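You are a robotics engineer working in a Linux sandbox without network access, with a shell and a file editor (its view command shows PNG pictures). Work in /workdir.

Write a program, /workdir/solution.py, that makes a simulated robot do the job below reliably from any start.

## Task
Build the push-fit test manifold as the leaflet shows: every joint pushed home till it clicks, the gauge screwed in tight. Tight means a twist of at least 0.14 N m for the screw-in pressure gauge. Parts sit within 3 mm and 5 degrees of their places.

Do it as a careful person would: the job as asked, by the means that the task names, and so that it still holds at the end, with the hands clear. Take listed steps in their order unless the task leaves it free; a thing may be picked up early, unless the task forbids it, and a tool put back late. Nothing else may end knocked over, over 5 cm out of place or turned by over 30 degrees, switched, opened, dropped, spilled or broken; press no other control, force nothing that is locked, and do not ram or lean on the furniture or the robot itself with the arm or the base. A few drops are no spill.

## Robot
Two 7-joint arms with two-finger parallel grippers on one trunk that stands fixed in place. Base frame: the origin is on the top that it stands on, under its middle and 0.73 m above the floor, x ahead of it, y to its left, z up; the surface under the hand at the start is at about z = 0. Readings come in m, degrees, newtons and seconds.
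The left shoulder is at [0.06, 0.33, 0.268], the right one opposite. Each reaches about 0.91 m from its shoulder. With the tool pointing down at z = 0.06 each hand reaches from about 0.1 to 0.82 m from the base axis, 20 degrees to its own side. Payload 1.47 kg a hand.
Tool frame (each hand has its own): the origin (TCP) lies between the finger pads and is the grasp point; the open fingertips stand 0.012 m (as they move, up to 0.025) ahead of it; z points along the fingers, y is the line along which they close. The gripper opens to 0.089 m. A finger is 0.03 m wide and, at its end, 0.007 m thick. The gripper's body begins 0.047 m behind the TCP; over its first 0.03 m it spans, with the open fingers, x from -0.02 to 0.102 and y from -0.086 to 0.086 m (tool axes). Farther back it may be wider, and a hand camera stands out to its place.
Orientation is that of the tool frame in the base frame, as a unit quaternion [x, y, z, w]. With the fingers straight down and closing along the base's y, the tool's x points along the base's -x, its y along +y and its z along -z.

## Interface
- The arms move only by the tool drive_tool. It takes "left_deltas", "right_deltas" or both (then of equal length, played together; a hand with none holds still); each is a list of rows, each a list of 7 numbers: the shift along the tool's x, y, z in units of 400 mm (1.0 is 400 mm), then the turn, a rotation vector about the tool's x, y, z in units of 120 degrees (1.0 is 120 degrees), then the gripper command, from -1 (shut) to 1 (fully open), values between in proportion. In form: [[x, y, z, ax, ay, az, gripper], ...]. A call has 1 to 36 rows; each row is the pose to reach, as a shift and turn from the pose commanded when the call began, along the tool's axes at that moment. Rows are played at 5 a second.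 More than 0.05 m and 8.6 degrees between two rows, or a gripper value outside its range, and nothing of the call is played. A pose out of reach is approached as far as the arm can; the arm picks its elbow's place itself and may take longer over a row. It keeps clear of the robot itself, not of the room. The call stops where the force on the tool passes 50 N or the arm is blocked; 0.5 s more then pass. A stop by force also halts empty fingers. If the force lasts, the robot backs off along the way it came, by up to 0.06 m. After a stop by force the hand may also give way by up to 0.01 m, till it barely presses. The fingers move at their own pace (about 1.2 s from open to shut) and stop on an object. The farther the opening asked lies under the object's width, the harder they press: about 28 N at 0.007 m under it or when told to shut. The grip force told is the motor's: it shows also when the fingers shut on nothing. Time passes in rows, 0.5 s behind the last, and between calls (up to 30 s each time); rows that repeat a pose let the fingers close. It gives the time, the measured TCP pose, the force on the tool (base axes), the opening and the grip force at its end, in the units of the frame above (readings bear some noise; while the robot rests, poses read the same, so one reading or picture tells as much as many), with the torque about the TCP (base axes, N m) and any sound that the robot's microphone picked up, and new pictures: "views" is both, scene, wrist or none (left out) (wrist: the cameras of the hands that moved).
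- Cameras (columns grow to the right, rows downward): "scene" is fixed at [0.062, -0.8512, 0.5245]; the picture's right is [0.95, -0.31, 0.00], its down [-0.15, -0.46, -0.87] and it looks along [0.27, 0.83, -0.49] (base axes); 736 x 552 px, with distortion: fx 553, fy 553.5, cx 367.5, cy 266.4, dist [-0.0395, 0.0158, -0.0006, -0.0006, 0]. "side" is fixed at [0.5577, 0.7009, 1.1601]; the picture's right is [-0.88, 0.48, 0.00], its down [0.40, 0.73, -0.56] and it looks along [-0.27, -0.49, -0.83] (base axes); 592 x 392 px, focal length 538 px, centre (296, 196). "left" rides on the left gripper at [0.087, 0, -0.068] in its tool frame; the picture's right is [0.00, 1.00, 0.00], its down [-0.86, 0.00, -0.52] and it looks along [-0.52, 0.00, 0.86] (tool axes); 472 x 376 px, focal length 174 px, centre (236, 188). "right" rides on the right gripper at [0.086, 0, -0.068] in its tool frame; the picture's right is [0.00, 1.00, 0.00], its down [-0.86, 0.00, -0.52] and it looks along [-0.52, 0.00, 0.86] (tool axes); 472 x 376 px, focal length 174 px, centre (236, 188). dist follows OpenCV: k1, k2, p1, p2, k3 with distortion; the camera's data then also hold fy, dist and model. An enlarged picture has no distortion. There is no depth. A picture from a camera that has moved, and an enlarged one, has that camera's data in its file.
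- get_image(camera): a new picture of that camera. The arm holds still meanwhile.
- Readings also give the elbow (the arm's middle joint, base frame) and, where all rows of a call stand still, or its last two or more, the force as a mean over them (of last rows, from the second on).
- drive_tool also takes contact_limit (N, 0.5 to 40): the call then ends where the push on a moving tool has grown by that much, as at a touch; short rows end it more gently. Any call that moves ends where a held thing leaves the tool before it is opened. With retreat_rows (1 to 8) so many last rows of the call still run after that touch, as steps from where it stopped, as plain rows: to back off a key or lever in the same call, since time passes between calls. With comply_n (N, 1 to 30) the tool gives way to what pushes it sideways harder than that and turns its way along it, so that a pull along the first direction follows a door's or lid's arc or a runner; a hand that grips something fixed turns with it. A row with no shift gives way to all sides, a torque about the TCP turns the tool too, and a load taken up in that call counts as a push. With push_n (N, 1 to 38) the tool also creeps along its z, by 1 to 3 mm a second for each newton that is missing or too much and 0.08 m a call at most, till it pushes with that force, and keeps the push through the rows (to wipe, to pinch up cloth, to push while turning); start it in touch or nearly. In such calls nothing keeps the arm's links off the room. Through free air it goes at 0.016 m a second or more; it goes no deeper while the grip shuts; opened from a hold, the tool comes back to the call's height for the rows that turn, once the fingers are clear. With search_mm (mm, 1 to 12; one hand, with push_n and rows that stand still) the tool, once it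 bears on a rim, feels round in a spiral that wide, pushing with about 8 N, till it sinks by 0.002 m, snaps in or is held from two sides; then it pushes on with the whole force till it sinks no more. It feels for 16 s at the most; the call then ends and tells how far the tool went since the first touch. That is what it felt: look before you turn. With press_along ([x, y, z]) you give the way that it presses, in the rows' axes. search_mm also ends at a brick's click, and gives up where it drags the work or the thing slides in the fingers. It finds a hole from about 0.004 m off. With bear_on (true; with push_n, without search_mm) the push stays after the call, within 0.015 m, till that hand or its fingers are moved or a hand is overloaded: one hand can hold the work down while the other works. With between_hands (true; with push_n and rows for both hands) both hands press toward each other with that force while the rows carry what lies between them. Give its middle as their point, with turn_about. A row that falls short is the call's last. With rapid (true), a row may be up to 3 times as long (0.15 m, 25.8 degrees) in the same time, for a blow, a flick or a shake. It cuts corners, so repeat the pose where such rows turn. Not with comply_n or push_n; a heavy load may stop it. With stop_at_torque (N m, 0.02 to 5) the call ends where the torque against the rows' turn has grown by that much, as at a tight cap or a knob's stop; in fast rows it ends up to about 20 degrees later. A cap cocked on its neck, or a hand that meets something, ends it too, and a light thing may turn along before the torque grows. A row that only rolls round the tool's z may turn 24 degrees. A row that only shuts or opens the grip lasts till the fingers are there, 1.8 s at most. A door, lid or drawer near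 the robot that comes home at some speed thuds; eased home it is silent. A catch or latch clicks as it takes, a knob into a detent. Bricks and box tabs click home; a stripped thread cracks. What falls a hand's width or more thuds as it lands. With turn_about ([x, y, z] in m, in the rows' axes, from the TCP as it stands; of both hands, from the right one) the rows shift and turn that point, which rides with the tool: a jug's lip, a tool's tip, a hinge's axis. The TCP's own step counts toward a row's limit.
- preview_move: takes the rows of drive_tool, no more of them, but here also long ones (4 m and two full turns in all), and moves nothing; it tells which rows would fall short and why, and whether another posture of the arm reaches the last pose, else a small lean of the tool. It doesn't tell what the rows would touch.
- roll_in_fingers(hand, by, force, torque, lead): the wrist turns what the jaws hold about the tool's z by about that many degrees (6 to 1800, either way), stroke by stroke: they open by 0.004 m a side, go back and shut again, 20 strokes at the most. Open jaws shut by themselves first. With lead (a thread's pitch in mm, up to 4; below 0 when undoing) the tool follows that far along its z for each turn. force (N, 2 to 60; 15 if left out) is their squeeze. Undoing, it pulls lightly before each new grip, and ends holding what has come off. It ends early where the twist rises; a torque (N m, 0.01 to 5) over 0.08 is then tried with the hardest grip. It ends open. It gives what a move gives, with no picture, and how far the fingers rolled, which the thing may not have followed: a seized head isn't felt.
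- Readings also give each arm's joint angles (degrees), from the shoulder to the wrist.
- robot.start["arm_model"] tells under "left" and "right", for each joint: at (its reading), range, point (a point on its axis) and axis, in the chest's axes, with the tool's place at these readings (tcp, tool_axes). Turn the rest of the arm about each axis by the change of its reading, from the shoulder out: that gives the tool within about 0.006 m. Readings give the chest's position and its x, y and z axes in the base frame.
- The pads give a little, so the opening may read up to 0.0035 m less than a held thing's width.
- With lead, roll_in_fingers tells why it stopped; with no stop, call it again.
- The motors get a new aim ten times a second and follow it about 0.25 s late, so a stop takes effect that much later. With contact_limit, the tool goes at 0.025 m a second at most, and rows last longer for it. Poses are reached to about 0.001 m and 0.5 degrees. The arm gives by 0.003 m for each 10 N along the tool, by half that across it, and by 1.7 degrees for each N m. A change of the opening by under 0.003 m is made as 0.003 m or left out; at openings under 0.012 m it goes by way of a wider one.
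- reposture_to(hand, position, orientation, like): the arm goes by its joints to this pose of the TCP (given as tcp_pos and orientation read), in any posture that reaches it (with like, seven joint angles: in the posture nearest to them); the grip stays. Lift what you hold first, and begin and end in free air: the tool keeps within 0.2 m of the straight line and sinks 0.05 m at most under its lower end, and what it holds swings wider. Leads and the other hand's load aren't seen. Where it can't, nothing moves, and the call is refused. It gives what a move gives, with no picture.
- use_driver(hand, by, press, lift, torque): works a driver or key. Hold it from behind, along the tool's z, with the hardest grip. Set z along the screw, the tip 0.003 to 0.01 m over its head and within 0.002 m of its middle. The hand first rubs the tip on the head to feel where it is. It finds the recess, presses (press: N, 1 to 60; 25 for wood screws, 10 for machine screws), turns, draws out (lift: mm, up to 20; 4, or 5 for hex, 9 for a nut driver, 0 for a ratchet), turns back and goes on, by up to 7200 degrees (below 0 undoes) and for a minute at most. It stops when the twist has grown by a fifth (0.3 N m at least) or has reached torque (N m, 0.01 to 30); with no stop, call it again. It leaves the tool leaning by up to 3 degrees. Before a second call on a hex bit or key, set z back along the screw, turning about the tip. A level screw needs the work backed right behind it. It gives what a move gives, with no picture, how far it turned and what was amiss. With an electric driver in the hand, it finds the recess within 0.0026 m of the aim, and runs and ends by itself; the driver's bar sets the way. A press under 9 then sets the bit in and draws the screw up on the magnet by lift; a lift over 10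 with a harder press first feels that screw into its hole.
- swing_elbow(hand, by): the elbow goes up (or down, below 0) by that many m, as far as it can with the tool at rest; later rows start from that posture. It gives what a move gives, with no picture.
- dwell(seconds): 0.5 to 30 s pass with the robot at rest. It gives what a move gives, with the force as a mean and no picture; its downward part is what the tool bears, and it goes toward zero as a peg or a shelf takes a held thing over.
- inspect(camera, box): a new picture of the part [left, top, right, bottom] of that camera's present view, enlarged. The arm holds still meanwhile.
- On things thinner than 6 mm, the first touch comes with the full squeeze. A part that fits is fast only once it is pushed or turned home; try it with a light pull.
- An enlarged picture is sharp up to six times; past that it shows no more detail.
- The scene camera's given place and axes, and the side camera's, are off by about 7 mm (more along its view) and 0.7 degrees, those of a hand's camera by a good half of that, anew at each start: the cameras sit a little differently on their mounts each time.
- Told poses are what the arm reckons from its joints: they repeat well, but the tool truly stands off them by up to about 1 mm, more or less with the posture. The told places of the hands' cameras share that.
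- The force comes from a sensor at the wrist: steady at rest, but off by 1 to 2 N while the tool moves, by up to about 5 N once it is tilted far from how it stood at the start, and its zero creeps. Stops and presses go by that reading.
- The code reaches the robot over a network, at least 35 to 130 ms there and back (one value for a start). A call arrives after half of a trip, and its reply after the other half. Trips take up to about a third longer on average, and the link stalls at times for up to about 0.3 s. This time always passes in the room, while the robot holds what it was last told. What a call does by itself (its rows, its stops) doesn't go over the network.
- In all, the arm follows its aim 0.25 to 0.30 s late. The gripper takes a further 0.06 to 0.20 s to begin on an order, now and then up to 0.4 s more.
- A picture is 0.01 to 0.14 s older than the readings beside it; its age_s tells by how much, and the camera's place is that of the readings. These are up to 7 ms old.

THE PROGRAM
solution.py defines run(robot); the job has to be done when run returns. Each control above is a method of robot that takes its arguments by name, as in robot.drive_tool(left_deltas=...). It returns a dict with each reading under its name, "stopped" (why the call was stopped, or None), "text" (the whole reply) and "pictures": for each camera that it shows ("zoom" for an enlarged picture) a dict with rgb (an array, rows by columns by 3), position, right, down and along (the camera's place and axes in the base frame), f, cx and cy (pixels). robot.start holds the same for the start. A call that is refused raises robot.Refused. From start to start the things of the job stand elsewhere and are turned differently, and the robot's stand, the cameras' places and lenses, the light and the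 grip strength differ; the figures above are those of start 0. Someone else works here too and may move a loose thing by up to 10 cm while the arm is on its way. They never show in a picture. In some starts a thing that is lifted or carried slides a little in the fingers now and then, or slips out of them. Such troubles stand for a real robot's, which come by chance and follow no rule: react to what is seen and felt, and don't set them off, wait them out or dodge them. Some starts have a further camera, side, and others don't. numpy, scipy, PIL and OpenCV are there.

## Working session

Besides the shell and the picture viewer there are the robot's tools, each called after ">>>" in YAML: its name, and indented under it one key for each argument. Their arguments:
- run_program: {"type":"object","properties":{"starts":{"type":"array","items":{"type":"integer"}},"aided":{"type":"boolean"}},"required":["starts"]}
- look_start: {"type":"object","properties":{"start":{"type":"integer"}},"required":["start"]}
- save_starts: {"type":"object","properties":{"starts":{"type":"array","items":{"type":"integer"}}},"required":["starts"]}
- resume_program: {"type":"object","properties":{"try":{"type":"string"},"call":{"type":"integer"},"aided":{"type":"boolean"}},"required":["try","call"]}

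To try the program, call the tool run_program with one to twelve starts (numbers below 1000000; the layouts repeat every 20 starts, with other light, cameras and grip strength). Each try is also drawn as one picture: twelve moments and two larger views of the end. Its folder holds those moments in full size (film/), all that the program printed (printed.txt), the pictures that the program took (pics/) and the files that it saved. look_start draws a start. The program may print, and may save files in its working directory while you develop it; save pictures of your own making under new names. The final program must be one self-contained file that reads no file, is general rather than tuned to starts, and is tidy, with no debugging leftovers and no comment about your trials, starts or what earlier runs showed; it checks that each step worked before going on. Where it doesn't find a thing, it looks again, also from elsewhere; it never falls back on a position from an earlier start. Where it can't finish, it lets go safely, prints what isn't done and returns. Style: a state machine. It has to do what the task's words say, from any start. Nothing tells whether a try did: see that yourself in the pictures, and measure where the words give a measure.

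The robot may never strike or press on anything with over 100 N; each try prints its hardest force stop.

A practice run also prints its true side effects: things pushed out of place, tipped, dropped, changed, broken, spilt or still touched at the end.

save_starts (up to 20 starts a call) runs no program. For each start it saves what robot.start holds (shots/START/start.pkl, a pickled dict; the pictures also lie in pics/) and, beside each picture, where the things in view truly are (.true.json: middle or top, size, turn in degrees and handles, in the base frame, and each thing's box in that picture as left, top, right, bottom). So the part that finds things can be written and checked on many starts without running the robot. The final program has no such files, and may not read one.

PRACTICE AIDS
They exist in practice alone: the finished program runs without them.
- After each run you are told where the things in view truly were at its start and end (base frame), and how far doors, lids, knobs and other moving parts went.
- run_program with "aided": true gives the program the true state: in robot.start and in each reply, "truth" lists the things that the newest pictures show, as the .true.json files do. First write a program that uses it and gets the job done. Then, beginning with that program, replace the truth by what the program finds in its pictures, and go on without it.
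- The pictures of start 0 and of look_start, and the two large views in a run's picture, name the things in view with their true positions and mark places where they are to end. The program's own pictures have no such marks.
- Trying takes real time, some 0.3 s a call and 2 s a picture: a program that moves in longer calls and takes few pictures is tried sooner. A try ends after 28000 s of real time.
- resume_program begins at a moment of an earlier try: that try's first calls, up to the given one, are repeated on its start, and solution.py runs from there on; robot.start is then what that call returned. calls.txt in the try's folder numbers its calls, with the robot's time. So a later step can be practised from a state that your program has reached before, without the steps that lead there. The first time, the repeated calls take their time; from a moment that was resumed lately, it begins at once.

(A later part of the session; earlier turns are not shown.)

```bash
cd /workdir; cat src/30_arm.py
```

```text
# ---------------------------------------------------------------------------
# The arms: kinematics (batched over postures, in radians) and keeping clear
# ---------------------------------------------------------------------------

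FULL_OPENING = 0.0888
SELF_GAP = 0.018    # the robot will not come nearer to itself than this
CAMERA_IN_TOOL = frame((0.0865, 0, -0.067), np.transpose([(0, 1, 0), (-0.856, 0, -0.517), (-0.517, 0, 0.856)]))
MAST = [cylinder(52, 0, 70), box((-125, 72), (-35, 35), (0, 110)), box((-250, 20), (-25, 25), (0, 1200))]


def fingertip(opening):
    """How far the fingertips stand ahead of the TCP: the fingers swing on 55 mm links."""
    return np.sqrt(0.055 ** 2 - (opening / 2 - 0.0089) ** 2) - 0.030


def gripper_spheres(opening):
    """Rows of (x, y, z, radius) in the tool frame; all but the pads bear a safety margin."""
    half, tip = opening / 2 / MM, fingertip(opening) / MM
    joint = np.array([half + 11, tip - 43])
    knuckle = np.array([60 + 0.45 * half, -42 - 0.5 * half])
    finger = [(x, half + 3.5, tip - back, 3.5) for x in (-11.5, -4, 4, 11.5) for back in (3.5, 11, 22, 33)]
    finger += [(x, half + 7.5, tip - back, 6.5) for x in (-3, 3) for back in (16.5, 27, 38)]
    finger += [(x, half + 12.5, tip - back, 2) for x in (-7.5, 0, 7.5) for back in (10.5, 18)]
    finger += [(0, *(joint + share * (knuckle - joint)), 11) for share in (0, 0.33, 0.66, 0.9)]
    finger += [(0, 30, -65, 26), (0, 26, -100, 33), (0, 15, -140, 44)]
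    rest = [(0, 0, -65, 26), (0, 0, -180, 52), (-43, 0, -103, 29), (93.5, 0, -82, 27), (70, 0, -103, 13),
            (52, 0, -117, 13)]
    return np.vstack([finger, np.multiply(finger, (1, -1, 1, 1)), rest]) * MM


def load_spheres(part, in_tool):
    """Spheres that cover a held part."""
    spheres = []
    for solid in part.solids:
        radius = solid.half[0] * (1 if solid.round else 1.4)
        span = max(solid.half[2] - 0.5 * radius, 0)
        heights = np.linspace(-span, span, 2 + int(2 * span / radius))
        spheres.append(np.c_[carry(in_tool @ solid.pose, np.outer(heights, UP)), np.full(len(heights), radius)])
    return np.vstack(spheres)


def place_spheres(poses, spheres):
    return spheres[:, :3] @ np.swapaxes(poses[..., :3, :3], -1, -2) + poses[..., None, :3, 3]


def gap(solids, centres, radii, reach=0.05):
    """Least distance from each set of spheres (last axis) to the solids, up to reach."""
    flat = np.ascontiguousarray(centres.reshape(-1, 3).T, np.float32)
    sizes = np.broadcast_to(np.float32(radii), centres.shape[:-1]).ravel()
    least, lowest = np.full(len(sizes), reach, np.float32), flat[2] - sizes
    for solid in solids:
        half = solid.half[[0, 0, 2]] if solid.round else solid.half
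        near = np.flatnonzero(lowest < np.float32(solid.pose[2, 3] + np.abs(solid.pose[2, :3]) @ half + solid.bulge + reach))
        back = np.float32(inverse(solid.pose))
        local = np.abs(back[:3, :3] @ flat.take(near, 1) + back[:3, 3:])
        if solid.round:
            local[0] = np.sqrt(local[0] ** 2 + local[1] ** 2)
        beyond = local - np.float32(solid.half[:, None])
        distance = np.sqrt((np.maximum(beyond, 0) ** 2).sum(0)) + np.minimum(beyond.max(0), 0)
        least[near] = np.minimum(least[near], distance - sizes[near] - np.float32(solid.bulge))
    return least.reshape(centres.shape[:-1]).min(-1).astype(float)


class Arm:
    def __init__(self, start, side):
        model = start['arm_model'][side]
        chest = frame(start['chest position'], np.transpose(start['chest axes']))
        self.model_posture = np.radians(model['at'])
        self.low, self.high = np.radians(model['range']).T
        self.points = carry(chest, model['point'])
        self.axes = unit(np.array(model['axis']) @ chest[:3, :3].T)
        self.cross = np.cross(np.eye(3), self.axes[:, None])
        self.tool = chest @ frame(model['tcp'], Rotation.from_matrix(np.transpose(model['tool_axes'])).as_matrix())
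        self.shoulder, upper, elbow, wrist = self.points[[1, 2, 3, 5]]
        along, forearm = unit(upper - self.shoulder), self.axes[4] * np.sign((wrist - elbow) @ self.axes[4])
        offset = elbow - wrist - forearm * ((elbow - wrist) @ forearm)
        outward = np.sign(self.shoulder[1]) * self.axes     # the links swing out to one side to meet their joints
        self.link_spheres = (       # (link, centre, radius)
            [(1, self.shoulder + up * along - out * outward[1], 0.057) for out, up in ((0.068, 0), (0.066, 0.06), (0.04, 0.12))]
            + [(2, self.shoulder + share * (upper - self.shoulder), 0.066) for share in (0.55, 0.75)]
            + [(2, elbow, 0.095)]
            + [(3, wrist - back * forearm + share * offset + out * outward[3], 0.072)
               for back, share, out in ((0.315, 0.8, 0.06), (0.245, 0.4, 0.04), (0.18, 0.1, 0.012))]
            + [(4, wrist - back * forearm + out * outward[5], 0.062)
               for back, out in ((0.115, 0.022), (0.06, 0.046), (0, 0.056), (0, -0.012))]
            + [(6, carry(self.tool, [0, 0, -back]), 0.056) for back in (0.22, 0.265)])
        foot = shift(*self.shoulder[:2])
        self.column = [cylinder(64, 0, 12, foot), cylinder(52, 0, 200, foot), cylinder(58, 200, 320, foot),
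                       box((-100, 0), (-35, 35), (0, 70), foot)]
        self.berth = [replace(solid, bulge=SELF_GAP) for solid in self.column[1:]] + self.column[:1]

    def links(self, postures):
        """How each link stands displaced from the model's posture: (..., 7, 4, 4)."""
        angles = (postures - self.model_posture)[..., None, None]
        rotations = np.eye(3) + np.sin(angles) * self.cross + (1 - np.cos(angles)) * (self.cross @ self.cross)
        links = np.zeros(postures.shape + (4, 4))
        links[..., :3, :3] = rotations
        links[..., :3, 3] = self.points - (rotations @ self.points[..., None])[..., 0]
        links[..., 3, 3] = 1
        for joint in range(1, 7):
            links[..., joint, :, :] = links[..., joint - 1, :, :] @ links[..., joint, :, :]
        return links

    def tcp(self, postures):
        return self.links(postures)[..., 6, :, :] @ self.tool

    def spheres(self, postures):
        links = self.links(postures)
        centres = [links[..., link, :3, :3] @ centre + links[..., link, :3, 3] for link, centre, _ in self.link_spheres]
        return np.stack(centres, -2), np.array([radius for _, _, radius in self.link_spheres])

    def solve(self, goals, postures, rounds=8, free=np.ones(7)):
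        """Least joint motion toward the goals, as the robot itself follows rows. Also: which arrived."""
        for _ in range(rounds):
            links = self.links(postures)
            tcp = links[:, 6] @ self.tool
            axes = (links[..., :3, :3] @ self.axes[..., None])[..., 0]
            points = (links[..., :3, :3] @ self.points[..., None])[..., 0] + links[..., :3, 3]
            jacobian = np.concatenate([np.cross(axes, tcp[:, None, :3, 3] - points), 0.3 * axes], -1) * free[:, None]
            twist = Rotation.from_matrix(goals[..., :3, :3] @ np.swapaxes(tcp[:, :3, :3], 1, 2)).as_rotvec()
            error = np.c_[goals[..., :3, 3] - tcp[:, :3, 3], 0.3 * twist]
            normal = np.swapaxes(jacobian, 1, 2) @ jacobian + 1e-4 * np.eye(6)
            step = (jacobian @ np.linalg.solve(normal, error[..., None]))[..., 0]
            postures = postures + step / np.maximum(1, np.abs(step).max(1, keepdims=True) / 0.6)
        return postures, np.linalg.norm(error, axis=1) < 0.001

    def postures_for(self, goals):
        """Different postures that reach each goal, with the goal's index for each."""
        variants = np.radians([(0, -10, swivel, 120, roll, bend, 0) for swivel in (0, -50, 50)
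                               for roll, bend in ((0, 70), (110, 70), (-110, 70))])
        index = np.repeat(np.arange(len(goals)), len(variants))
        seeds = np.tile(variants, (len(goals), 1))
        wrists = (goals @ [0, 0, -0.25, 1])[index, :3] - self.shoulder
        seeds[:, 0] = np.arctan2(wrists[:, 1], wrists[:, 0]) * np.sign(self.axes[0, 2]) - seeds[:, 2]
        apart = np.swapaxes(self.tcp(seeds), 1, 2)[:, :3, :3] @ goals[index, :3, :3]
        handedness = np.sign(self.axes[6] @ self.tool[:3, 2])
        seeds[:, 6] = handedness * np.arctan2(apart[:, 1, 0] - apart[:, 0, 1], apart[:, 0, 0] + apart[:, 1, 1])
        postures, arrived = self.solve(goals[index], seeds, 18, np.array([1, 1, 0, 1, 1, 1, 1.0]))
        postures = np.radians(wrapped(np.degrees(postures)))
        keep = np.flatnonzero(arrived & self.comfortable(postures))
        _, first = np.unique(np.c_[index[keep], np.round(postures[keep] / 0.1)], axis=0, return_index=True)
        return postures[keep[first]], index[keep[first]]

    def comfortable(self, postures):
        """Away from the joints' stops, and neither elbow nor wrist stretched or folded."""
        degrees = np.degrees(postures)
        inside = ((postures > self.low + 0.12) & (postures < self.high - 0.12)).all(-1)
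        return (inside & (np.abs(degrees[..., 0]) < 140) & (degrees[..., 3] > 25) & (degrees[..., 3] < 165)
                & (degrees[..., 5] > 12) & (degrees[..., 5] < 145))

    def strain(self, postures):
        """How awkward a posture is: 0 for an easy one, about 1 for a poor one."""
        degrees = np.degrees(postures)
        to_stop = np.degrees(np.minimum(postures - self.low, self.high - postures)).min(-1)
        return (np.abs(degrees[..., 2]) / 300 + np.maximum(0, 25 - to_stop) / 40
                + np.maximum(0, 40 - degrees[..., 5]) / 60 + np.maximum(0, degrees[..., 5] - 115) / 50
                + np.maximum(0, degrees[..., 3] - 145) / 40 + np.maximum(0, 50 - degrees[..., 3]) / 40)

    def clearance(self, postures, solids, hand_spheres):
        """Least gap of the arm and its hand to the solids and to the arm's own column and upper arm."""
        centres, radii = self.spheres(postures)
        hand, sizes = place_spheres(self.tcp(postures), hand_spheres), hand_spheres[:, 3]
        bulky = sizes > 0.02
        own = np.linalg.norm(hand[..., bulky, None, :] - centres[..., None, :9, :], axis=-1)
        own += np.where(np.arange(9) < 3, -SELF_GAP, 0.02)
        return np.minimum.reduce([gap(solids, centres, radii), gap(solids + self.berth, hand, sizes),
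                                  gap(self.berth, centres[..., 8:, :], radii[8:]),
                                  (own - sizes[bulky, None] - radii[:9]).min((-1, -2))])

    def route(self, start, end, solids, hand_spheres, random, direct=True):
        """Postures to pass on a clear way from start to end (the last is end), or None."""
        for margin, rounds in ((0.025, 150), (0.012, 500)):
            way = Wayfinder(self, np.array([start, end]), solids, hand_spheres, margin).find(random, rounds, direct)
            if way is not None:
                return way
        return None


class Wayfinder:
    """Joins two postures by legs that are straight in the joints, growing a tree of them from either end.
    The legs keep the margin; near an end they keep what room there is at that end."""

    def __init__(self, arm, ends, solids, hand_spheres, margin):
        self.arm, self.ends, self.solids, self.hand_spheres, self.margin = arm, ends, solids, hand_spheres, margin
        self.places, self.room = arm.tcp(ends)[:, :3, 3], arm.clearance(ends, solids, hand_spheres)

    def is_clear(self, postures):
        away = np.linalg.norm(self.arm.tcp(postures)[:, None, :3, 3] - self.places, axis=-1)
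        needed = np.minimum(self.margin, (self.room + 0.12 * away).min(1)) - 0.001
        return self.arm.clearance(postures, self.solids, self.hand_spheres) >= needed

    def glides(self, start, end):
        """Whether the leg is clear, and tame enough for reposture_to."""
        way = np.linspace(start, end, 3 + int(np.abs(end - start).max() / 0.04))
        places = self.arm.tcp(way)[:, :3, 3]
        chord = places[-1] - places[0]
        share = np.clip((places - places[0]) @ chord / max(chord @ chord, 1e-9), 0, 1)
        return bool(np.linalg.norm(places - places[0] - np.outer(share, chord), axis=1).max() < 0.17
                    and places[:, 2].min() > places[[0, -1], 2].min() - 0.04 and self.is_clear(way).all())

    def sprouts(self, root, aim, random):
        """Clear postures near the root, those with room and on the way to the aim first."""
        pose = self.arm.tcp(root)
        drawn = [shift(z=up) @ pose @ shift(z=-back) for up, back in random.random((3, 2)) ** 2 * 0.16]
        postures = np.vstack([self.arm.solve(np.array(drawn), np.tile(root, (3, 1)), 4)[0],
                              root + random.random((16, 1)) ** 2 * (aim - root)
                              + random.normal(0, random.choice((0.08, 0.2, 0.45)), (16, 7))])
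        postures = postures[self.arm.comfortable(postures)]
        room = self.arm.clearance(postures, self.solids, self.hand_spheres) if len(postures) else np.zeros(0)
        return postures[np.argsort(np.linalg.norm(postures - aim, axis=1) * random.random() - 40 * room)]

    def find(self, random, rounds, direct):
        if direct and self.glides(*self.ends):
            return [self.ends[1]]
        trees = [[[end]] for end in self.ends]      # each entry is a way from the tree's end
        for count in range(rounds):
            tree, other = trees[count % 2], trees[1 - count % 2]
            branch = tree[int(len(tree) * random.random() ** 0.6)]
            for posture in self.sprouts(branch[-1], other[random.integers(len(other))][-1], random)[:3]:
                if self.glides(branch[-1], posture):
                    tree.append(branch + [posture])
                    nearest = min(other, key=lambda way: np.linalg.norm(way[-1] - posture))
                    if self.glides(posture, nearest[-1]):
                        way = tree[-1] + nearest[::-1]
                        return self.shortened(way[::-1] if count % 2 else way, direct)
                    break
        return None

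    def shortened(self, way, direct):
        legs, here = [], 0
        while here < len(way) - 1:
            last = len(way) - 1 - (here == 0 and not direct)
            here = next((there for there in range(last, here + 1, -1) if self.glides(way[here], way[there])), here + 1)
            legs.append(way[here])
        return legs
```

```bash
cd /workdir; cat src/40_vision.py
```

```text
# ---------------------------------------------------------------------------
# Seeing: colours, painting the shapes into a picture, matching and fitting
# ---------------------------------------------------------------------------

# Each colour's shades: mean and spread of (log red/green, log blue/green, log brightness) after white balance.
SHADES = (('table',  (-0.18, 0.20, 4.50), (0.045, 0.045, 0.45)),
          ('white',  (0.00, 0.00, 5.10), (0.035, 0.035, 0.35)),
          ('grey',   (-0.03, 0.045, 4.60), (0.025, 0.025, 0.30)),
          ('black',  (0.00, 0.01, 3.50), (0.06, 0.06, 0.42)),
          ('wood',   (0.24, -0.37, 4.65), (0.04, 0.06, 0.32)),
          ('copper', (0.47, -0.28, 4.40), (0.09, 0.09, 0.40)),
          ('copper', (0.62, -0.60, 4.15), (0.12, 0.22, 0.30)),
          ('copper', (0.26, -0.15, 5.10), (0.10, 0.07, 0.25)),
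          ('brass',  (0.17, -0.52, 4.30), (0.05, 0.09, 0.40)),
          ('brass',  (0.10, -0.40, 5.10), (0.04, 0.12, 0.25)),
          ('red',    (1.02, -0.03, 4.20), (0.17, 0.08, 0.35)),
          ('green',  (-0.53, -0.50, 4.10), (0.15, 0.14, 0.40)),
          ('blue',   (-0.34, 0.53, 4.30), (0.09, 0.09, 0.40)),
          ('blue',   (-0.08, 0.38, 4.10), (0.10, 0.09, 0.30)),
          ('yellow', (0.16, -1.20, 4.60), (0.05, 0.28, 0.40)),
          ('bore',   (0.90, -0.08, 2.70), (0.30, 0.14, 0.35)),
          ('bore',   (0.35, -0.42, 3.25), (0.08, 0.10, 0.40)))
NAMES = list(dict.fromkeys(name for name, _, _ in SHADES)) + ['chrome', 'hidden']
AKIN = {'table': {'black': 0.7, 'grey': 0.7}, 'white': {'grey': 0.7}, 'grey': {'white': 0.5, 'black': 0.5},
        'black': {'grey': 0.3, 'bore': 0.7}, 'wood': {'brass': 0.6, 'copper': 0.3, 'bore': 0.5},
        'copper': {'wood': 0.25, 'red': 0.3, 'white': 0.2}, 'brass': {'yellow': 0.7, 'wood': 0.6},
        'yellow': {'brass': 0.5}, 'blue': {'table': 0.15}, 'bore': {'black': 0.9, 'copper': 0.4, 'red': 0.6},
        'chrome': {'white': 0.9, 'grey': 0.9, 'black': 0.9, 'table': 0.4, 'wood': 0.4}}
KINSHIP = np.float32([[name == other or AKIN.get(name, {}).get(other, 0) for other in NAMES] for name in NAMES])


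def tones(rgb):
    """(log red/green, log blue/green, log brightness) of each pixel."""
    red, green, blue = cv2.split(np.log(np.asarray(rgb, np.float32) + 8))
    return cv2.merge([red - green, blue - green, (red + green + blue) / 3])


@dataclass
class Lens:
    """What has been learned about one camera."""
    correction: np.ndarray = field(default_factory=lambda: np.eye(4))
    white: np.ndarray = field(default_factory=lambda: np.zeros(3, np.float32))
    table: np.ndarray = field(default_factory=lambda: np.array(SHADES[0][1]))

    def balance(self, rgb, pixels):
        """From the pixels of a wide picture that show the bench: white is its pale things, the table the rest."""
        seen = tones(cv2.blur(rgb, (3, 3)))
        middle = seen.shape[1] // 2
        housing = np.median(seen[-30:-4, middle - 45:middle + 45], axis=(0, 1))
        bench = seen[pixels[:, 1], pixels[:, 0]]
        tinted = bench[np.linalg.norm(bench[:, :2] - housing[:2], axis=1) > 0.12]
        trials = tinted[::1 + len(tinted) // 200]
        alike = np.linalg.norm(tinted[:, :2] - trials[:, None, :2], axis=-1) < 0.07
        table = np.median(tinted[alike[alike.sum(1).argmax()]], 0)
        pale = bench[(np.linalg.norm(bench[:, :2] - housing[:2], axis=1) < 0.12) & (bench[:, 2] > table[2] + 0.35)]
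        self.white[:2] = (np.median(pale, 0) if len(pale) > 200 else housing)[:2]
        self.table[:2] = (table - self.white)[:2]


class View:
    """A picture with its camera. Pixel coordinates count from the first pixel's middle."""

    def __init__(self, tone, told, lens, focal, centre, scenery=(), swivel=np.eye(4)):
        self.tone, self.told, self.lens, self.swivel = tone, told, lens, swivel
        self.focal, self.centre, self.scenery = focal, np.asarray(centre, float), list(scenery)
        self._shares = None

    @classmethod
    def of(cls, picture, lens, scenery=()):
        told = frame(picture['position'], np.transpose([picture[axis] for axis in ('right', 'down', 'along')]))
        return cls(tones(picture['rgb']) - lens.white, told, lens, picture['f'],
                   (picture['cx'] - 0.5, picture['cy'] - 0.5), scenery)

    @property
    def pose(self):
        return self.told @ self.lens.correction @ self.swivel

    @property
    def size(self):
        return np.array(self.tone.shape[1::-1])

    def project(self, points):
        local = carry(inverse(self.pose), points)
        return self.centre + self.focal * local[..., :2] / np.maximum(local[..., 2:], 1e-3)

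    def shows(self, point, border=0):
        pixel = self.project(point)
        return bool(((pixel >= border) & (pixel < self.size - border)).all())

    def at_height(self, pixel, height):
        """Where the pixel's ray meets the level plane."""
        pose = self.pose
        ray = pose[:3, :3] @ np.r_[(pixel - self.centre) / self.focal, 1]
        return pose[:3, 3] + ray * (height - pose[2, 3]) / min(ray[2], -0.05)

    def grain(self, point):
        """Metres per pixel at the point."""
        return carry(inverse(self.pose), point)[2] / self.focal

    def facing(self, point, half, grain):
        """The part of this view round a point, as a camera turned toward it would show it."""
        toward = carry(inverse(self.told @ self.lens.correction), point)
        right = unit(np.cross((0, 1, 0), toward))
        swivel = frame(axes=np.transpose([right, np.cross(unit(toward), right), unit(toward)]))
        focal, middle = np.linalg.norm(toward) / grain, int(half / grain)
        inner = np.array([[self.focal, 0, self.centre[0]], [0, self.focal, self.centre[1]], [0, 0, 1]])
        outer = np.array([[focal, 0, middle], [0, focal, middle], [0, 0, 1]])
        warp = inner @ (inverse(self.swivel) @ swivel)[:3, :3] @ np.linalg.inv(outer)
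        blur = max(1, int(round(grain / self.grain(point))))
        tone = cv2.warpPerspective(cv2.blur(self.tone, (blur | 1, blur | 1)), warp, (2 * middle + 1,) * 2,
                                   flags=cv2.INTER_LINEAR | cv2.WARP_INVERSE_MAP, borderValue=(0, 0, -9))
        return View(tone, self.told, self.lens, focal, (middle, middle), self.scenery, swivel)

    def valid(self):
        return self.tone[..., 2] > 1.5

    def shares(self):
        """For each of NAMES, how well each pixel passes for that colour, from 0 to 1."""
        if self._shares is None:
            smooth = cv2.GaussianBlur(self.tone, (0, 0), 0.7)
            odds = np.zeros((len(NAMES), *smooth.shape[:2]), np.float32)
            for name, mean, spread in SHADES:
                apart = (smooth - np.float32(self.lens.table if name == 'table' else mean)) / np.float32(spread)
                odds[NAMES.index(name)] += (1 + (apart * apart).sum(-1) / 6) ** -4.5 / float(np.prod(spread)) ** 0.7
            odds /= odds.sum(0) + 0.02
            self._shares = np.tensordot(KINSHIP, odds, 1)
        return self._shares


def paint(view, bodies):
    """Paints the bodies from far to near. Gives each pixel's index into the strokes (-1: none), and the
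    strokes as (body, piece, the outline's corners in the body's frame, the same in pixels)."""
    camera, strokes = inverse(view.pose), []
    for body in bodies:
        to_camera = camera @ body.pose
        for piece in body.pieces:
            corners = np.maximum(piece.corners, (-1, -1, body.sunk)) if body.sunk else piece.corners
            local = carry(to_camera, corners)
            ahead = local[:, 2] > 0.01
            if not ahead.any():
                continue
            distance = np.linalg.norm(local.mean(0))
            if not ahead.all():
                front, back = local[ahead, None], local[None, ~ahead]
                cuts = front + (back - front) * (front[..., 2:] - 0.01) / (front[..., 2:] - back[..., 2:])
                local = np.vstack([local[ahead], cuts.reshape(-1, 3)])
                corners = carry(inverse(to_camera), local)
            pixels = view.centre + view.focal * local[:, :2] / local[:, 2:]
            if (pixels.max(0) < 0).any() or (pixels.min(0) > view.size).any():
                continue
            hull = cv2.convexHull(pixels.astype(np.float32), returnPoints=False)[:, 0]
            strokes.append(((body.front, piece.layer, -distance), (body, piece, corners[hull], pixels[hull])))
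    strokes = [stroke for _, stroke in sorted(strokes, key=lambda entry: entry[0])]
    canvas = np.full(view.tone.shape[:2], -1, np.int16)
    for index, (_, _, _, pixels) in enumerate(strokes):
        cv2.fillConvexPoly(canvas, np.round(np.clip(pixels, -3e4, 3e4) * 8).astype(np.int32), index, shift=3)
    return canvas, strokes


def colour_numbers(strokes):
    """Each stroke's place in NAMES; the last entry stands for the bare table."""
    return np.array([NAMES.index(piece.colour) for _, piece, _, _ in strokes] + [0])


def unexplained(view, known, slack):
    """How far each pixel differs from what the known bodies, give or take the slack in pixels, would show.
    Also: which pixels can be seen at all."""
    canvas, strokes = paint(view, list(known) + view.scenery)
    expected, shares = colour_numbers(strokes)[canvas], view.shares()
    disc = cv2.getStructuringElement(cv2.MORPH_ELLIPSE, (2 * max(1, int(round(slack))) + 1,) * 2)
    explained = np.zeros(canvas.shape, np.float32)
    for number in np.unique(expected):
        nearby = cv2.dilate((expected == number).astype(np.uint8), disc)
        explained += nearby * (1 if NAMES[number] == 'hidden' else shares[number])
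    covered = np.array([body.front > 0 for body, _, _, _ in strokes] + [False])[canvas]
    visible = view.valid() & ~covered & (expected != NAMES.index('hidden'))
    return np.clip(1 - explained, 0, 1) * visible, visible


def blobs(view, colour, known, least_area, height):
    """Places at the given height where a patch of the colour shows that the known bodies do not explain."""
    middle = view.at_height(view.size / 2, height)
    strange, _ = unexplained(view, known, 0.003 / view.grain(middle))
    mask = (strange * view.shares()[NAMES.index(colour)] > 0.4).astype(np.uint8)
    mask = cv2.morphologyEx(mask, cv2.MORPH_OPEN, np.ones((3, 3), np.uint8))
    _, _, stats, centres = cv2.connectedComponentsWithStats(mask)
    found = []
    for area, centre in zip(stats[1:, cv2.CC_STAT_AREA], centres[1:]):
        place = view.at_height(centre, height)
        if area * view.grain(place) ** 2 > least_area:
            found.append((area * view.grain(place) ** 2, place))
    return [place for _, place in ranked(found)]


def match(view, body, guesses, known, window, grain):
    """Slides each guessed pose of the body over the view by up to the window.
    Gives (score, pose) for each guess; a score of 1 is a perfect likeness."""
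    corners = np.vstack([piece.corners for piece in body.pieces if piece.colour != 'hidden'])
    local_middle = (corners.min(0) + corners.max(0)) / 2
    middles = np.array([carry(guess, local_middle) for guess in guesses])
    half = np.linalg.norm(corners - local_middle, axis=1).max() + np.ptp(middles, axis=0).max() + 5 * grain
    wide = view.facing(middles.mean(0), half + window, grain)
    steps = int(window / grain)
    inner = wide.tone[steps:wide.size[1] - steps, steps:wide.size[0] - steps]
    narrow = View(inner, wide.told, wide.lens, wide.focal, wide.centre - steps, swivel=wide.swivel)
    strange, visible = unexplained(wide, known, max(1.0, 0.002 / grain))
    shares = wide.shares()
    own = sorted({NAMES.index(piece.colour) for piece in body.pieces} - {NAMES.index('hidden')})
    gains = {number: (shares[number] * (1.2 + 0.8 * strange) - 1) * visible for number in own}
    alike = sum(shares[number] for number in own if NAMES[number] not in ('black', 'chrome', 'bore'))
    overflow = -np.clip(alike, 0.4, 1) * strange
    results = []
    for guess, middle in zip(guesses, middles):
        canvas, strokes = paint(narrow, [Body(body.name, body.pieces, [], pose=guess, sunk=body.sunk)])
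        painted = np.where(canvas >= 0, colour_numbers(strokes)[canvas], -1)
        shown = ((painted >= 0) & (painted != NAMES.index('hidden'))).astype(np.uint8)
        rim = cv2.dilate(shown, np.ones((9, 9), np.uint8)) * (1 - cv2.dilate((canvas >= 0).astype(np.uint8), None))
        total, weights = 1.5 * likeness(overflow, rim), 0
        scores = 0
        for number in own:
            area = painted == number
            if area.any():
                weights += np.sqrt(area.sum())
                scores = scores + np.sqrt(area.sum()) * likeness(gains[number], area)
        total = total + scores / max(weights, 1)
        row, column = np.unravel_index(total.argmax(), total.shape)
        moved = wide.at_height(wide.project(middle) + (column - steps, row - steps), middle[2]) - middle
        results.append((float(total.max()), shift(*moved) @ guess))
    return results


def best(entries):
    """The entry with the highest score, which comes first in each."""
    return max(entries, key=lambda entry: entry[0])


def ranked(entries):
    return sorted(entries, key=lambda entry: -entry[0])


def likeness(gain, area):
    """The mean gain under the area, for each way of laying the area on it."""
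    return cv2.matchTemplate(np.float32(gain), np.float32(area), cv2.TM_CCORR) / max(area.sum(), 1)


class Outline:
    """Points on a body's visible edges in one view, and the edges that the picture has across each."""

    def __init__(self, view, body, others, reach):
        self.view, self.body = view, body
        canvas, strokes = paint(view, [body] + [other for other in others if other is not body] + view.scenery)
        numbers = colour_numbers(strokes)
        points, normals, owners = [np.zeros((0, 3))], [np.zeros((0, 2))], [np.zeros(0, int)]
        for index, (owner, piece, corners, pixels) in enumerate(strokes):
            if owner is not body or piece.colour == 'hidden' or len(pixels) < 3:
                continue
            sides = np.roll(pixels, -1, 0) - pixels
            lengths = np.linalg.norm(sides, axis=1)
            ends = np.cumsum(lengths)
            along = np.arange(1.0, ends[-1], max(3.0, ends[-1] / 250))
            side = np.searchsorted(ends, along)
            share = (1 - (ends[side] - along) / lengths[side])[:, None]
            points.append(corners[side] + share * (np.roll(corners, -1, 0) - corners)[side])
            normals.append(unit(sides[side]) @ [[0, -1], [1, 0]])
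            owners.append(np.full(len(side), index))
        points, normals, owners = np.vstack(points), np.vstack(normals), np.concatenate(owners)
        pixels = view.project(carry(body.pose, points))
        inside = ((pixels > 4) & (pixels < view.size - 5)).all(1)
        if body.sunk:       # the line where it enters a hole is no edge of its own
            inside &= points[:, 2] > body.sunk + 0.5 * MM
        points, normals, owners, pixels = points[inside], normals[inside], owners[inside], pixels[inside]
        within, beyond = (canvas[tuple(np.round(pixels + offset * normals).astype(int).T[::-1])] for offset in (-1.3, 2.2))
        same_body = np.array([owner is body for owner, _, _, _ in strokes] + [False])[beyond]
        keep = (within == owners) & (beyond < owners) & ~(same_body & (numbers[beyond] == numbers[owners]))
        keep &= view.valid()[tuple(np.round(pixels).astype(int).T[::-1])]
        self.points, self.normals, self.pixels, self.start = points[keep], normals[keep], pixels[keep], body.pose
        self.outer, self.swell = ~same_body[keep], 0.0      # blur and shading make a body look thicker or thinner
        self.coaxial = np.array([piece.coaxial for _, piece, _, _ in strokes], bool)[owners[keep], None]
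        self.grain = view.grain(carry(body.pose, self.points).mean(0)) if keep.any() else 1.0
        self.offsets, self.evidence = self.edges(numbers[owners[keep]], numbers[beyond[keep]], reach)

    def edges(self, colours, backgrounds, reach):
        """Along each normal: where the picture changes, and how much that looks like the change expected."""
        reach = int(reach / self.grain) + 4
        steps = np.arange(-reach - 3, reach + 4, dtype=np.float32)
        if not len(colours):
            return np.zeros((0, 1)), np.zeros((0, 1))
        lines = self.pixels[:, None] + steps[:, None] * self.normals[:, None]
        across = self.normals[:, None] @ [[0, 1], [-1, 0]]

        def sample(image, rows=slice(None)):
            return sum(cv2.remap(image, np.float32(lines[rows] + side * across[rows]), None, cv2.INTER_LINEAR,
                                 borderMode=cv2.BORDER_REPLICATE) for side in (-1.2, 0, 1.2)) / 3

        tone = sample(self.view.tone)
        level = np.exp(tone[..., 2:] - 4.6)
        values = np.concatenate([1.5 * tone[..., :2] * level, level], -1)
        change = np.linalg.norm(values[:, 2:] - values[:, :-2], axis=-1) / 2
        before, here, after = change[:, 1:-3], change[:, 2:-2], change[:, 3:-1]
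        peak = (here > before) & (here >= after) & (tone[:, 3:-3, 2] > 1.5)
        offsets = steps[3:-3] + np.where(peak, 0.5 * (after - before) / np.maximum(2 * here - before - after, 1e-6), 0)
        own, behind = np.zeros((2,) + tone.shape[:2])
        for share, numbers in ((own, colours), (behind, backgrounds)):
            for number in np.unique(numbers):
                share[numbers == number] = sample(self.view.shares()[number], numbers == number)
        ending = own[:, 1:-5] * (1 - own[:, 5:-1]) * (0.4 + 0.6 * behind[:, 5:-1])
        return offsets, peak * here ** 2 / (here ** 2 + 0.03 ** 2) * (0.15 + 0.85 * ending)

    def travel(self):
        """How far each point has gone along its normal, in pixels, since the outline was taken."""
        pose = self.body.pose
        points = np.where(self.coaxial, carry(rolled_like(pose, self.start), self.points), carry(pose, self.points))
        return ((self.view.project(points) - self.pixels) * self.normals).sum(1) + self.outer * self.swell / self.grain

    def pull(self, width):
        """For each point the way to the edges within about the width, in metres, and how sure that is."""
        apart = (self.offsets - self.travel()[:, None]) * self.grain
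        weights = self.evidence * np.exp(-0.5 * (apart / max(width, 0.7 * self.grain)) ** 2)
        total = weights.sum(1)
        return (weights * apart).sum(1) / np.maximum(total, 1e-9), total / (total + 0.12)


class Unknown:
    """A pose to be fitted: it may shift (mm) and turn (degrees) by about the given amounts in the anchor's axes.
    The roll about the anchor's z comes first, so that it tilts nothing."""

    def __init__(self, owner, attribute, shifts, turns, anchor=np.eye(4)):
        self.owner, self.attribute, self.anchor = owner, attribute, anchor
        self.base = inverse(anchor) @ getattr(owner, attribute)
        self.spread = np.r_[np.broadcast_to(shifts, 3) * MM, np.radians(np.broadcast_to(turns, 3))]

    def put(self, amounts):
        *change, roll = amounts * self.spread
        change = nudge([*change, 0]) @ nudge([0, 0, 0, 0, 0, roll])
        setattr(self.owner, self.attribute, self.anchor @ change @ self.base)


def fit(pairs, unknowns, others, widths):
    """Moves the unknowns till the bodies' edges lie on those in the views; pairs are (view, body).
    The widths (mm) narrow the search step by step. Gives each pair's share of edge points that found an edge."""
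    amounts = np.zeros(6 * len(unknowns) + len(pairs))

    def travel(values):
        for unknown, row in zip(unknowns, values[len(pairs):].reshape(-1, 6)):
            unknown.put(row)
        for outline, value in zip(outlines, values):
            outline.swell = value * max(0.1 * MM, 0.5 * outline.grain)
        return np.concatenate([outline.travel() * outline.grain for outline in outlines])

    for width in np.multiply(widths, MM):
        outlines = [Outline(view, body, others, 2.5 * width) for view, body in pairs]
        slopes = np.array([travel(amounts + 0.01 * probe) for probe in np.eye(len(amounts))])
        slopes = (slopes - travel(amounts)) / 0.01
        # Neighbouring edge points err alike, so each outline counts as a few dozen measurements.
        trust = np.concatenate([np.full(len(outline.points), 30 / max(len(outline.points), 60)
                                        / max(0.25 * width, 0.6 * outline.grain, 0.15 * MM) ** 2)
                                for outline in outlines])
        for _ in range(6):
            ways, sure = (np.concatenate(parts) for parts in zip(*(outline.pull(width) for outline in outlines)))
            weighted = slopes * (sure * trust)
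            amounts = amounts + np.linalg.solve(weighted @ slopes.T + np.eye(len(amounts)), weighted @ ways - amounts)
            travel(amounts)
    return [float(outline.pull(0.35 * MM)[1].sum() / max(len(outline.points), 20)) for outline in outlines]
```

```bash
cd /workdir; cat src/50_bench.py
```

```text
# ---------------------------------------------------------------------------
# The bench: where everything is believed to be, and finding it in pictures
# ---------------------------------------------------------------------------

# The leaflet's steps in their order: each part, and the tee or part that it goes into or onto.
STEPS = {'red pipe': 'red', 'blue pipe': 'blue', 'green pipe': 'green', 'gauge fitting': 'red pipe',
         'gauge': 'gauge fitting', 'relief valve': 'green pipe', 'shut-off valve': 'blue pipe',
         'yellow pipe': 'shut-off valve', 'stop end': 'yellow pipe'}
SOCKET_DEPTH, THREAD_DEPTH = 0.020, 0.011
SEARCH_ORDER = ('red pipe', 'green pipe', 'blue pipe', 'gauge', 'shut-off valve', 'relief valve', 'yellow pipe',
                'gauge fitting', 'stop end')
LIKELY, FAINT = 0.1, -0.05  # the least match scores that count as a sighting, and as worth a closer look


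def is_pipe(part):
    return part.name.endswith('pipe')


def is_gauge(part):
    return part.name == 'gauge'


def has_lever(part):
    return part.name == 'shut-off valve'


def lying(heading):
    return turn('z', heading) @ turn('y', 90)


def cue_colour(part):
    return part.name.split()[0] if is_pipe(part) else 'white'


@dataclass
class Joint:
    """Where a part goes: the middle of the mouth it meets, and how deep the two overlap when home."""
    host: Body
    mouth: np.ndarray
    depth: float
    heading: float      # of the dots' side, which the shut-off valve's lever must face

    def place(self, height, heading=0.0):
        """The pose of an upright part whose end stands so high above the mouth."""
        return shift(*self.mouth + height * UP) @ turn('z', heading)


class Bench:
    def __init__(self):
        self.parts, self.fixtures = make_parts(), make_fixtures()
        self.extent = np.array([[-0.1, -0.6], [0.65, 0.6]])     # the table's corners, till it has been seen
        self.surveyed, self.mounted, self.last_seen = False, set(), {}

    def known(self, *without):
        bodies = list(self.fixtures.values()) + list(self.parts.values())
        return [body for body in bodies if body.pose is not None and body not in without]

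    def solids(self, *without):
        (_, right), (back, left) = self.extent / MM
        wide, tall = (-2000, 2000), (-100, 2000)
        room = [box(wide, wide, (-100, 0)), box((back, 2000), wide, tall), box((-2000, -330), wide, tall),
                box(wide, (left + 50, 2000), tall), box(wide, (-2000, right - 50), tall)]
        if not self.surveyed:
            room = [box(wide, wide, (-100, 140)), box((380, 2000), (-450, 450), (0, 265)), box((650, 2000), wide, tall)]
        return room + MAST + [solid for body in self.known(*without) for solid in body.placed_solids()]

    def joint(self, part):
        manifold, name = self.fixtures['manifold'], STEPS[part.name]
        if name in TEES:
            host, mouth = manifold, (manifold.pose @ spot(0, TEES[name], TEE_TOP))[:3, 3]
        else:
            host, below = self.parts[name], self.joint(self.parts[name])
            mouth = below.mouth + (host.length - below.depth) * UP
        return Joint(host, mouth, THREAD_DEPTH if is_gauge(part) else SOCKET_DEPTH, bearing(-manifold.pose[:3, 0]))

    @contextmanager
    def at_turn_of(self, part):
        """The bench as it will be when the steps before this part's are done."""
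        earlier = [self.parts[name] for name in list(STEPS)[len(self.mounted):list(STEPS).index(part.name)]]
        poses = [each.pose for each in earlier]
        for each in earlier:
            joint = self.joint(each)
            each.pose = joint.place(-joint.depth, joint.heading)
        try:
            yield
        finally:
            for each, pose in zip(earlier, poses):
                each.pose = pose

    def on_table(self, place, border=0.0):
        return bool(((place[:2] > self.extent[0] + border) & (place[:2] < self.extent[1] - border)).all())

    def over(self, name, place, border=0.0):
        """Whether the place lies over the fixture's base, widened by the border."""
        fixture = self.fixtures[name]
        if fixture.pose is None:
            return False
        base = fixture.placed_solids()[0]
        return bool((np.abs(carry(inverse(base.pose), place))[:2] < base.half[:2] + border).all())

    def floor(self, place):
        """The height of what a thing at this place rests on."""
        for name in ('board', 'rack', 'manifold'):
            if self.over(name, place):
                base = self.fixtures[name].solids[0]
                return base.pose[2, 3] + base.half[2]
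        return 0.0

    def find_table(self, views):
        places = []
        for view in views:
            coarse = (view.shares()[0][::6, ::6] > 0.8).astype(np.uint8)
            coarse &= view.tone[::6, ::6, 1] - view.tone[::6, ::6, 0] > 0.6 * (view.lens.table[1] - view.lens.table[0])
            _, labels, stats, _ = cv2.connectedComponentsWithStats(cv2.erode(coarse, np.ones((3, 3), np.uint8)))
            large = 1 + np.flatnonzero(stats[1:, cv2.CC_STAT_AREA] > 0.03 * coarse.sum())
            places += [view.at_height(6.0 * pixel[::-1], 0)[:2] for pixel in np.argwhere(np.isin(labels, large))[::5]]
        self.extent = np.percentile(places, (0.05, 99.95), axis=0) + [[-0.015], [0.015]]

    def find_fixture(self, name, views):
        """Searches the views for the fixture and fits it. Says whether it was found."""
        body, sightings = self.fixtures[name], []
        known = self.known(body)
        for view in views:
            if name == 'leaflet':
                places = [(x, y, 0) for x in (0.38, 0.5, 0.62) for y in (-0.24, -0.12, 0, 0.12, 0.24)]
                headings, window, grain = range(-24, 25, 6), 0.07, 0.005
            else:
                cue, area, height = ('red', 6e-5, 0.05) if name == 'manifold' else ('wood', 3e-3, 0.01)
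                places = [place for place in blobs(view, cue, known, area, height) if self.on_table(place)][:5]
                headings, window, grain = range(0, 180 if name == 'rack' else 360, 5), 0.045, 0.004
            for x, y, _ in places:
                guesses = [shift(x, y) @ turn('z', heading) for heading in headings]
                sightings.append(best(match(view, body, guesses, known, window, grain)) + (view,))
        if not sightings:
            return False
        score, pose, view = best(sightings)
        guesses = [pose @ turn('z', half + heading) for heading in range(-4, 5)
                   for half in ((0, 180) if name == 'board' else (0,))]
        score, pose = best(match(view, body, guesses, known, 0.015, 0.002))
        if score < LIKELY:
            return False
        body.pose = pose
        fit([(view, body)], [Unknown(body, 'pose', (8, 8, 0), (0, 0, 3), pose)], known, (5, 2.5, 1.2))
        return True

    def stances(self, part, place, any_way):
        """The ways the part may rest with its middle over the place: those it is laid out in, or any."""
        floor, levered, stands = self.floor(place), has_lever(part), part.name in ('gauge', 'stop end')
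        poses = []
        if stands or any_way:
            poses += [part.about_middle((*place[:2], floor + part.length / 2), turn('z', heading) @ turn('x', flip))
                      for flip in (0, 180)[:1 + any_way] for heading in range(0, 360, 20 if levered else 360)]
        if any_way or not stands:
            rolls = (-69, 69, -115, 115, 180)[:5 if any_way else 2] if levered else (0,)
            poses += [part.about_middle((*place[:2], floor + part.radius), lying(heading) @ turn('z', roll))
                      for heading in range(0, 360, 10) for roll in rolls]
        return poses

    def staged_stances(self, part, place):
        """The ways to set the part down on purpose."""
        poses = [shift(*place[:2])] if part.name in ('gauge', 'stop end', 'gauge fitting') else []
        return poses + [part.about_middle((*place[:2], part.radius), lying(heading)) for heading in range(0, 360, 30)]

    def sunk(self, pose):
        """How much of a part at the pose is hidden in a hole of the rack."""
        return max(0, self.floor(pose[:3, 3]) - pose[2, 3]) if pose[2, 2] > 0.9 else 0

    def likeness(self, part, view, guesses, window, grain):
        """(score, pose) of the best guess for the part."""
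        part.sunk = self.sunk(guesses[0])
        return best(match(view, part, guesses, self.known(part), window, grain))

    def resemblance(self, part, view):
        """The match score of the part just where it is believed to be."""
        return self.likeness(part, view, [part.pose], 0.001, 0.0007)[0]

    def sightings(self, part, view, any_way):
        """(score, pose, view) for each place in the view that may show the part."""
        rack, found = self.fixtures['rack'], []
        if is_pipe(part):
            for hole in RACK_HOLES:
                pose = shift(*(rack.pose @ spot(*hole, RACK_FLOOR))[:3, 3])
                if view.shows(pose[:3, 3]):
                    found.append(self.likeness(part, view, [pose], 0.004, 0.0007) + (view,))
            if not any_way and part.name != 'yellow pipe':
                return found
        places = blobs(view, cue_colour(part), self.known(part), 4e-5 if is_pipe(part) else 1.5e-4, 0.02)
        for place in [place for place in places if self.on_table(place)][:8]:
            window = 0.03 if part.length < 0.08 else 0.05
            found.append(self.likeness(part, view, self.stances(part, place, any_way), window, 0.0012) + (view,))
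        return found

    def find_part(self, part, views):
        """Searches the views for the loose part, resting as it is laid out, and fits it."""
        fitted = [(0, None, 0)]
        for score, pose, view in ranked(sighting for view in views for sighting in self.sightings(part, view, False))[:4]:
            if score > LIKELY:
                _, part.pose = self.likeness(part, view, [pose], 0.002, 0.0007)
                support = self.settle(part, view)
                fitted += [(score + support, part.pose, part.sunk)] * (support > 0.5 and score + support > 0.8)
        _, part.pose, part.sunk = best(fitted)

    def pin_down(self, part, views, place):
        """Finds the part near the place in views from two sides, however it has come to rest."""
        eyes, known, middle = np.array([view.pose[:3, 3] for view in views]), self.known(part), part.length / 2 * UP
        guesses = [part.about_middle(place, axes @ turn('z', roll))
                   for axes in directions(220) for roll in range(0, 360, 72 if has_lever(part) else 360)]
        part.sunk, found = 0, []
        for window, grain, spread in ((0.04, 0.0015, 7), (0.008, 0.0009, 0)):
            found = []
            for results in zip(*(match(view, part, guesses, known, window, grain) for view in views)):
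                scores, poses = zip(*results)
                place, miss = triangulate(eyes, np.array([carry(pose, middle) for pose in poses]))
                found.append((np.mean(scores) - 30 * miss, part.about_middle(place, frame(axes=poses[0][:3, :3]))))
            guesses = [pose @ shift(*middle) @ turn(axis, angle) @ shift(*-middle) for _, pose in ranked(found)[:8]
                       for axis, angle in (('z', 0), ('x', spread), ('x', -spread), ('y', spread), ('y', -spread),
                                           ('z', 24), ('z', -24))]
        fitted, told = [], [view.told for view in views]
        for _, part.pose in ranked(found)[:12:2]:
            part.sunk = self.sunk(part.pose)
            unknowns = [Unknown(part, 'pose', 4, (6, 6, 25), part.pose @ shift(*middle))]
            unknowns += [Unknown(view, 'told', 0.7, 0.1, view.told) for view in views]
            support = np.mean(fit([(view, part) for view in views], unknowns, known, (2.5, 1.2, 0.6, 0.3)))
            score = np.mean([self.resemblance(part, view) for view in views])
            fitted.append((support + score, support, part.pose, part.sunk))
            for view, pose in zip(views, told):
                view.told = pose
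        rating, support, part.pose, part.sunk = best(fitted)
        if self.ground(part) < -0.02 or part.middle()[2] < 0 or rating < 0.6 or support < 0.45:
            part.pose = None
        return part.pose is not None

    def confirm(self, part, view, leniency=0.0):
        """Looks for the part close to where it is believed to be, and fits it anew. Says whether it is there."""
        def rated(guesses, window, bonus):
            _, pose = self.likeness(part, view, guesses, window, 0.0009)
            _, part.pose = self.likeness(part, view, [pose], 0.002, 0.0007)
            support = self.settle(part, view)
            return support + self.resemblance(part, view) + bonus, support, part.pose, part.sunk

        roughly_known = part.name not in self.last_seen and part.sunk < 0.01
        stances = self.stances(part, part.middle(), True)
        fitted = [rated([part.pose], 0.006, 0.05)] + ([rated(stances, 0.014, 0)] if roughly_known else [])
        rating, support, part.pose, part.sunk = best(fitted)
        if part.sunk < 0.01:
            rating, support, part.pose, part.sunk = best([best(fitted), rated([part.reversed()], 0.002, 0.02)])
        if support < 0.45 - leniency or rating < 0.4 - 3 * leniency:
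            self.lose(part)
        return part.pose is not None

    def lose(self, part):
        self.last_seen[part.name], part.pose = part.middle() * (1, 1, 0), None

    def loose(self):
        return [self.parts[name] for name in SEARCH_ORDER if name not in self.mounted]

    def missing(self):
        return [part for part in self.loose() if part.pose is None]

    def ground(self, part):
        """Lets a part that seems to hover or sink in a little rest on its floor. Gives how far it hovered."""
        corners = carry(part.pose, np.vstack([piece.corners[::3] for piece in part.pieces]))
        hover = min(corner[2] - self.floor(corner) for corner in corners[np.argsort(corners[:, 2])[:40]])
        part.pose = lifted(part.pose, -hover * (abs(hover) < 0.004))
        return hover

    def settle(self, part, *views):
        """Fits a resting part to the views. Gives the share of its outline that the first bears out."""
        middle, axis = part.middle(), part.pose[:3, 2]
        floors = [self.floor(part.point(share * part.length)) for share in (0.5, 0, 1)]
        even = floors[0] == max(floors) and abs(middle[2] - floors[0] - part.radius) < 0.003
        if even and is_pipe(part):
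            part.pose = part.about_middle(middle, lying(bearing(axis)))
        self.ground(part)
        if abs(axis[2]) > 0.7:
            unknown = Unknown(part, 'pose', (4, 4, 0.3), (0.2, 0.2, 15), shift(*middle))
        else:
            tilt = 6 if not even else 0.2 if is_pipe(part) else 3
            unknown = Unknown(part, 'pose', (0.2 if even else 2, 4, 4), (8, tilt, 20), shift(*middle) @ lying(bearing(axis)))
        return fit([(view, part) for view in views], [unknown], self.known(), (2, 1, 0.5, 0.3))[0]
```

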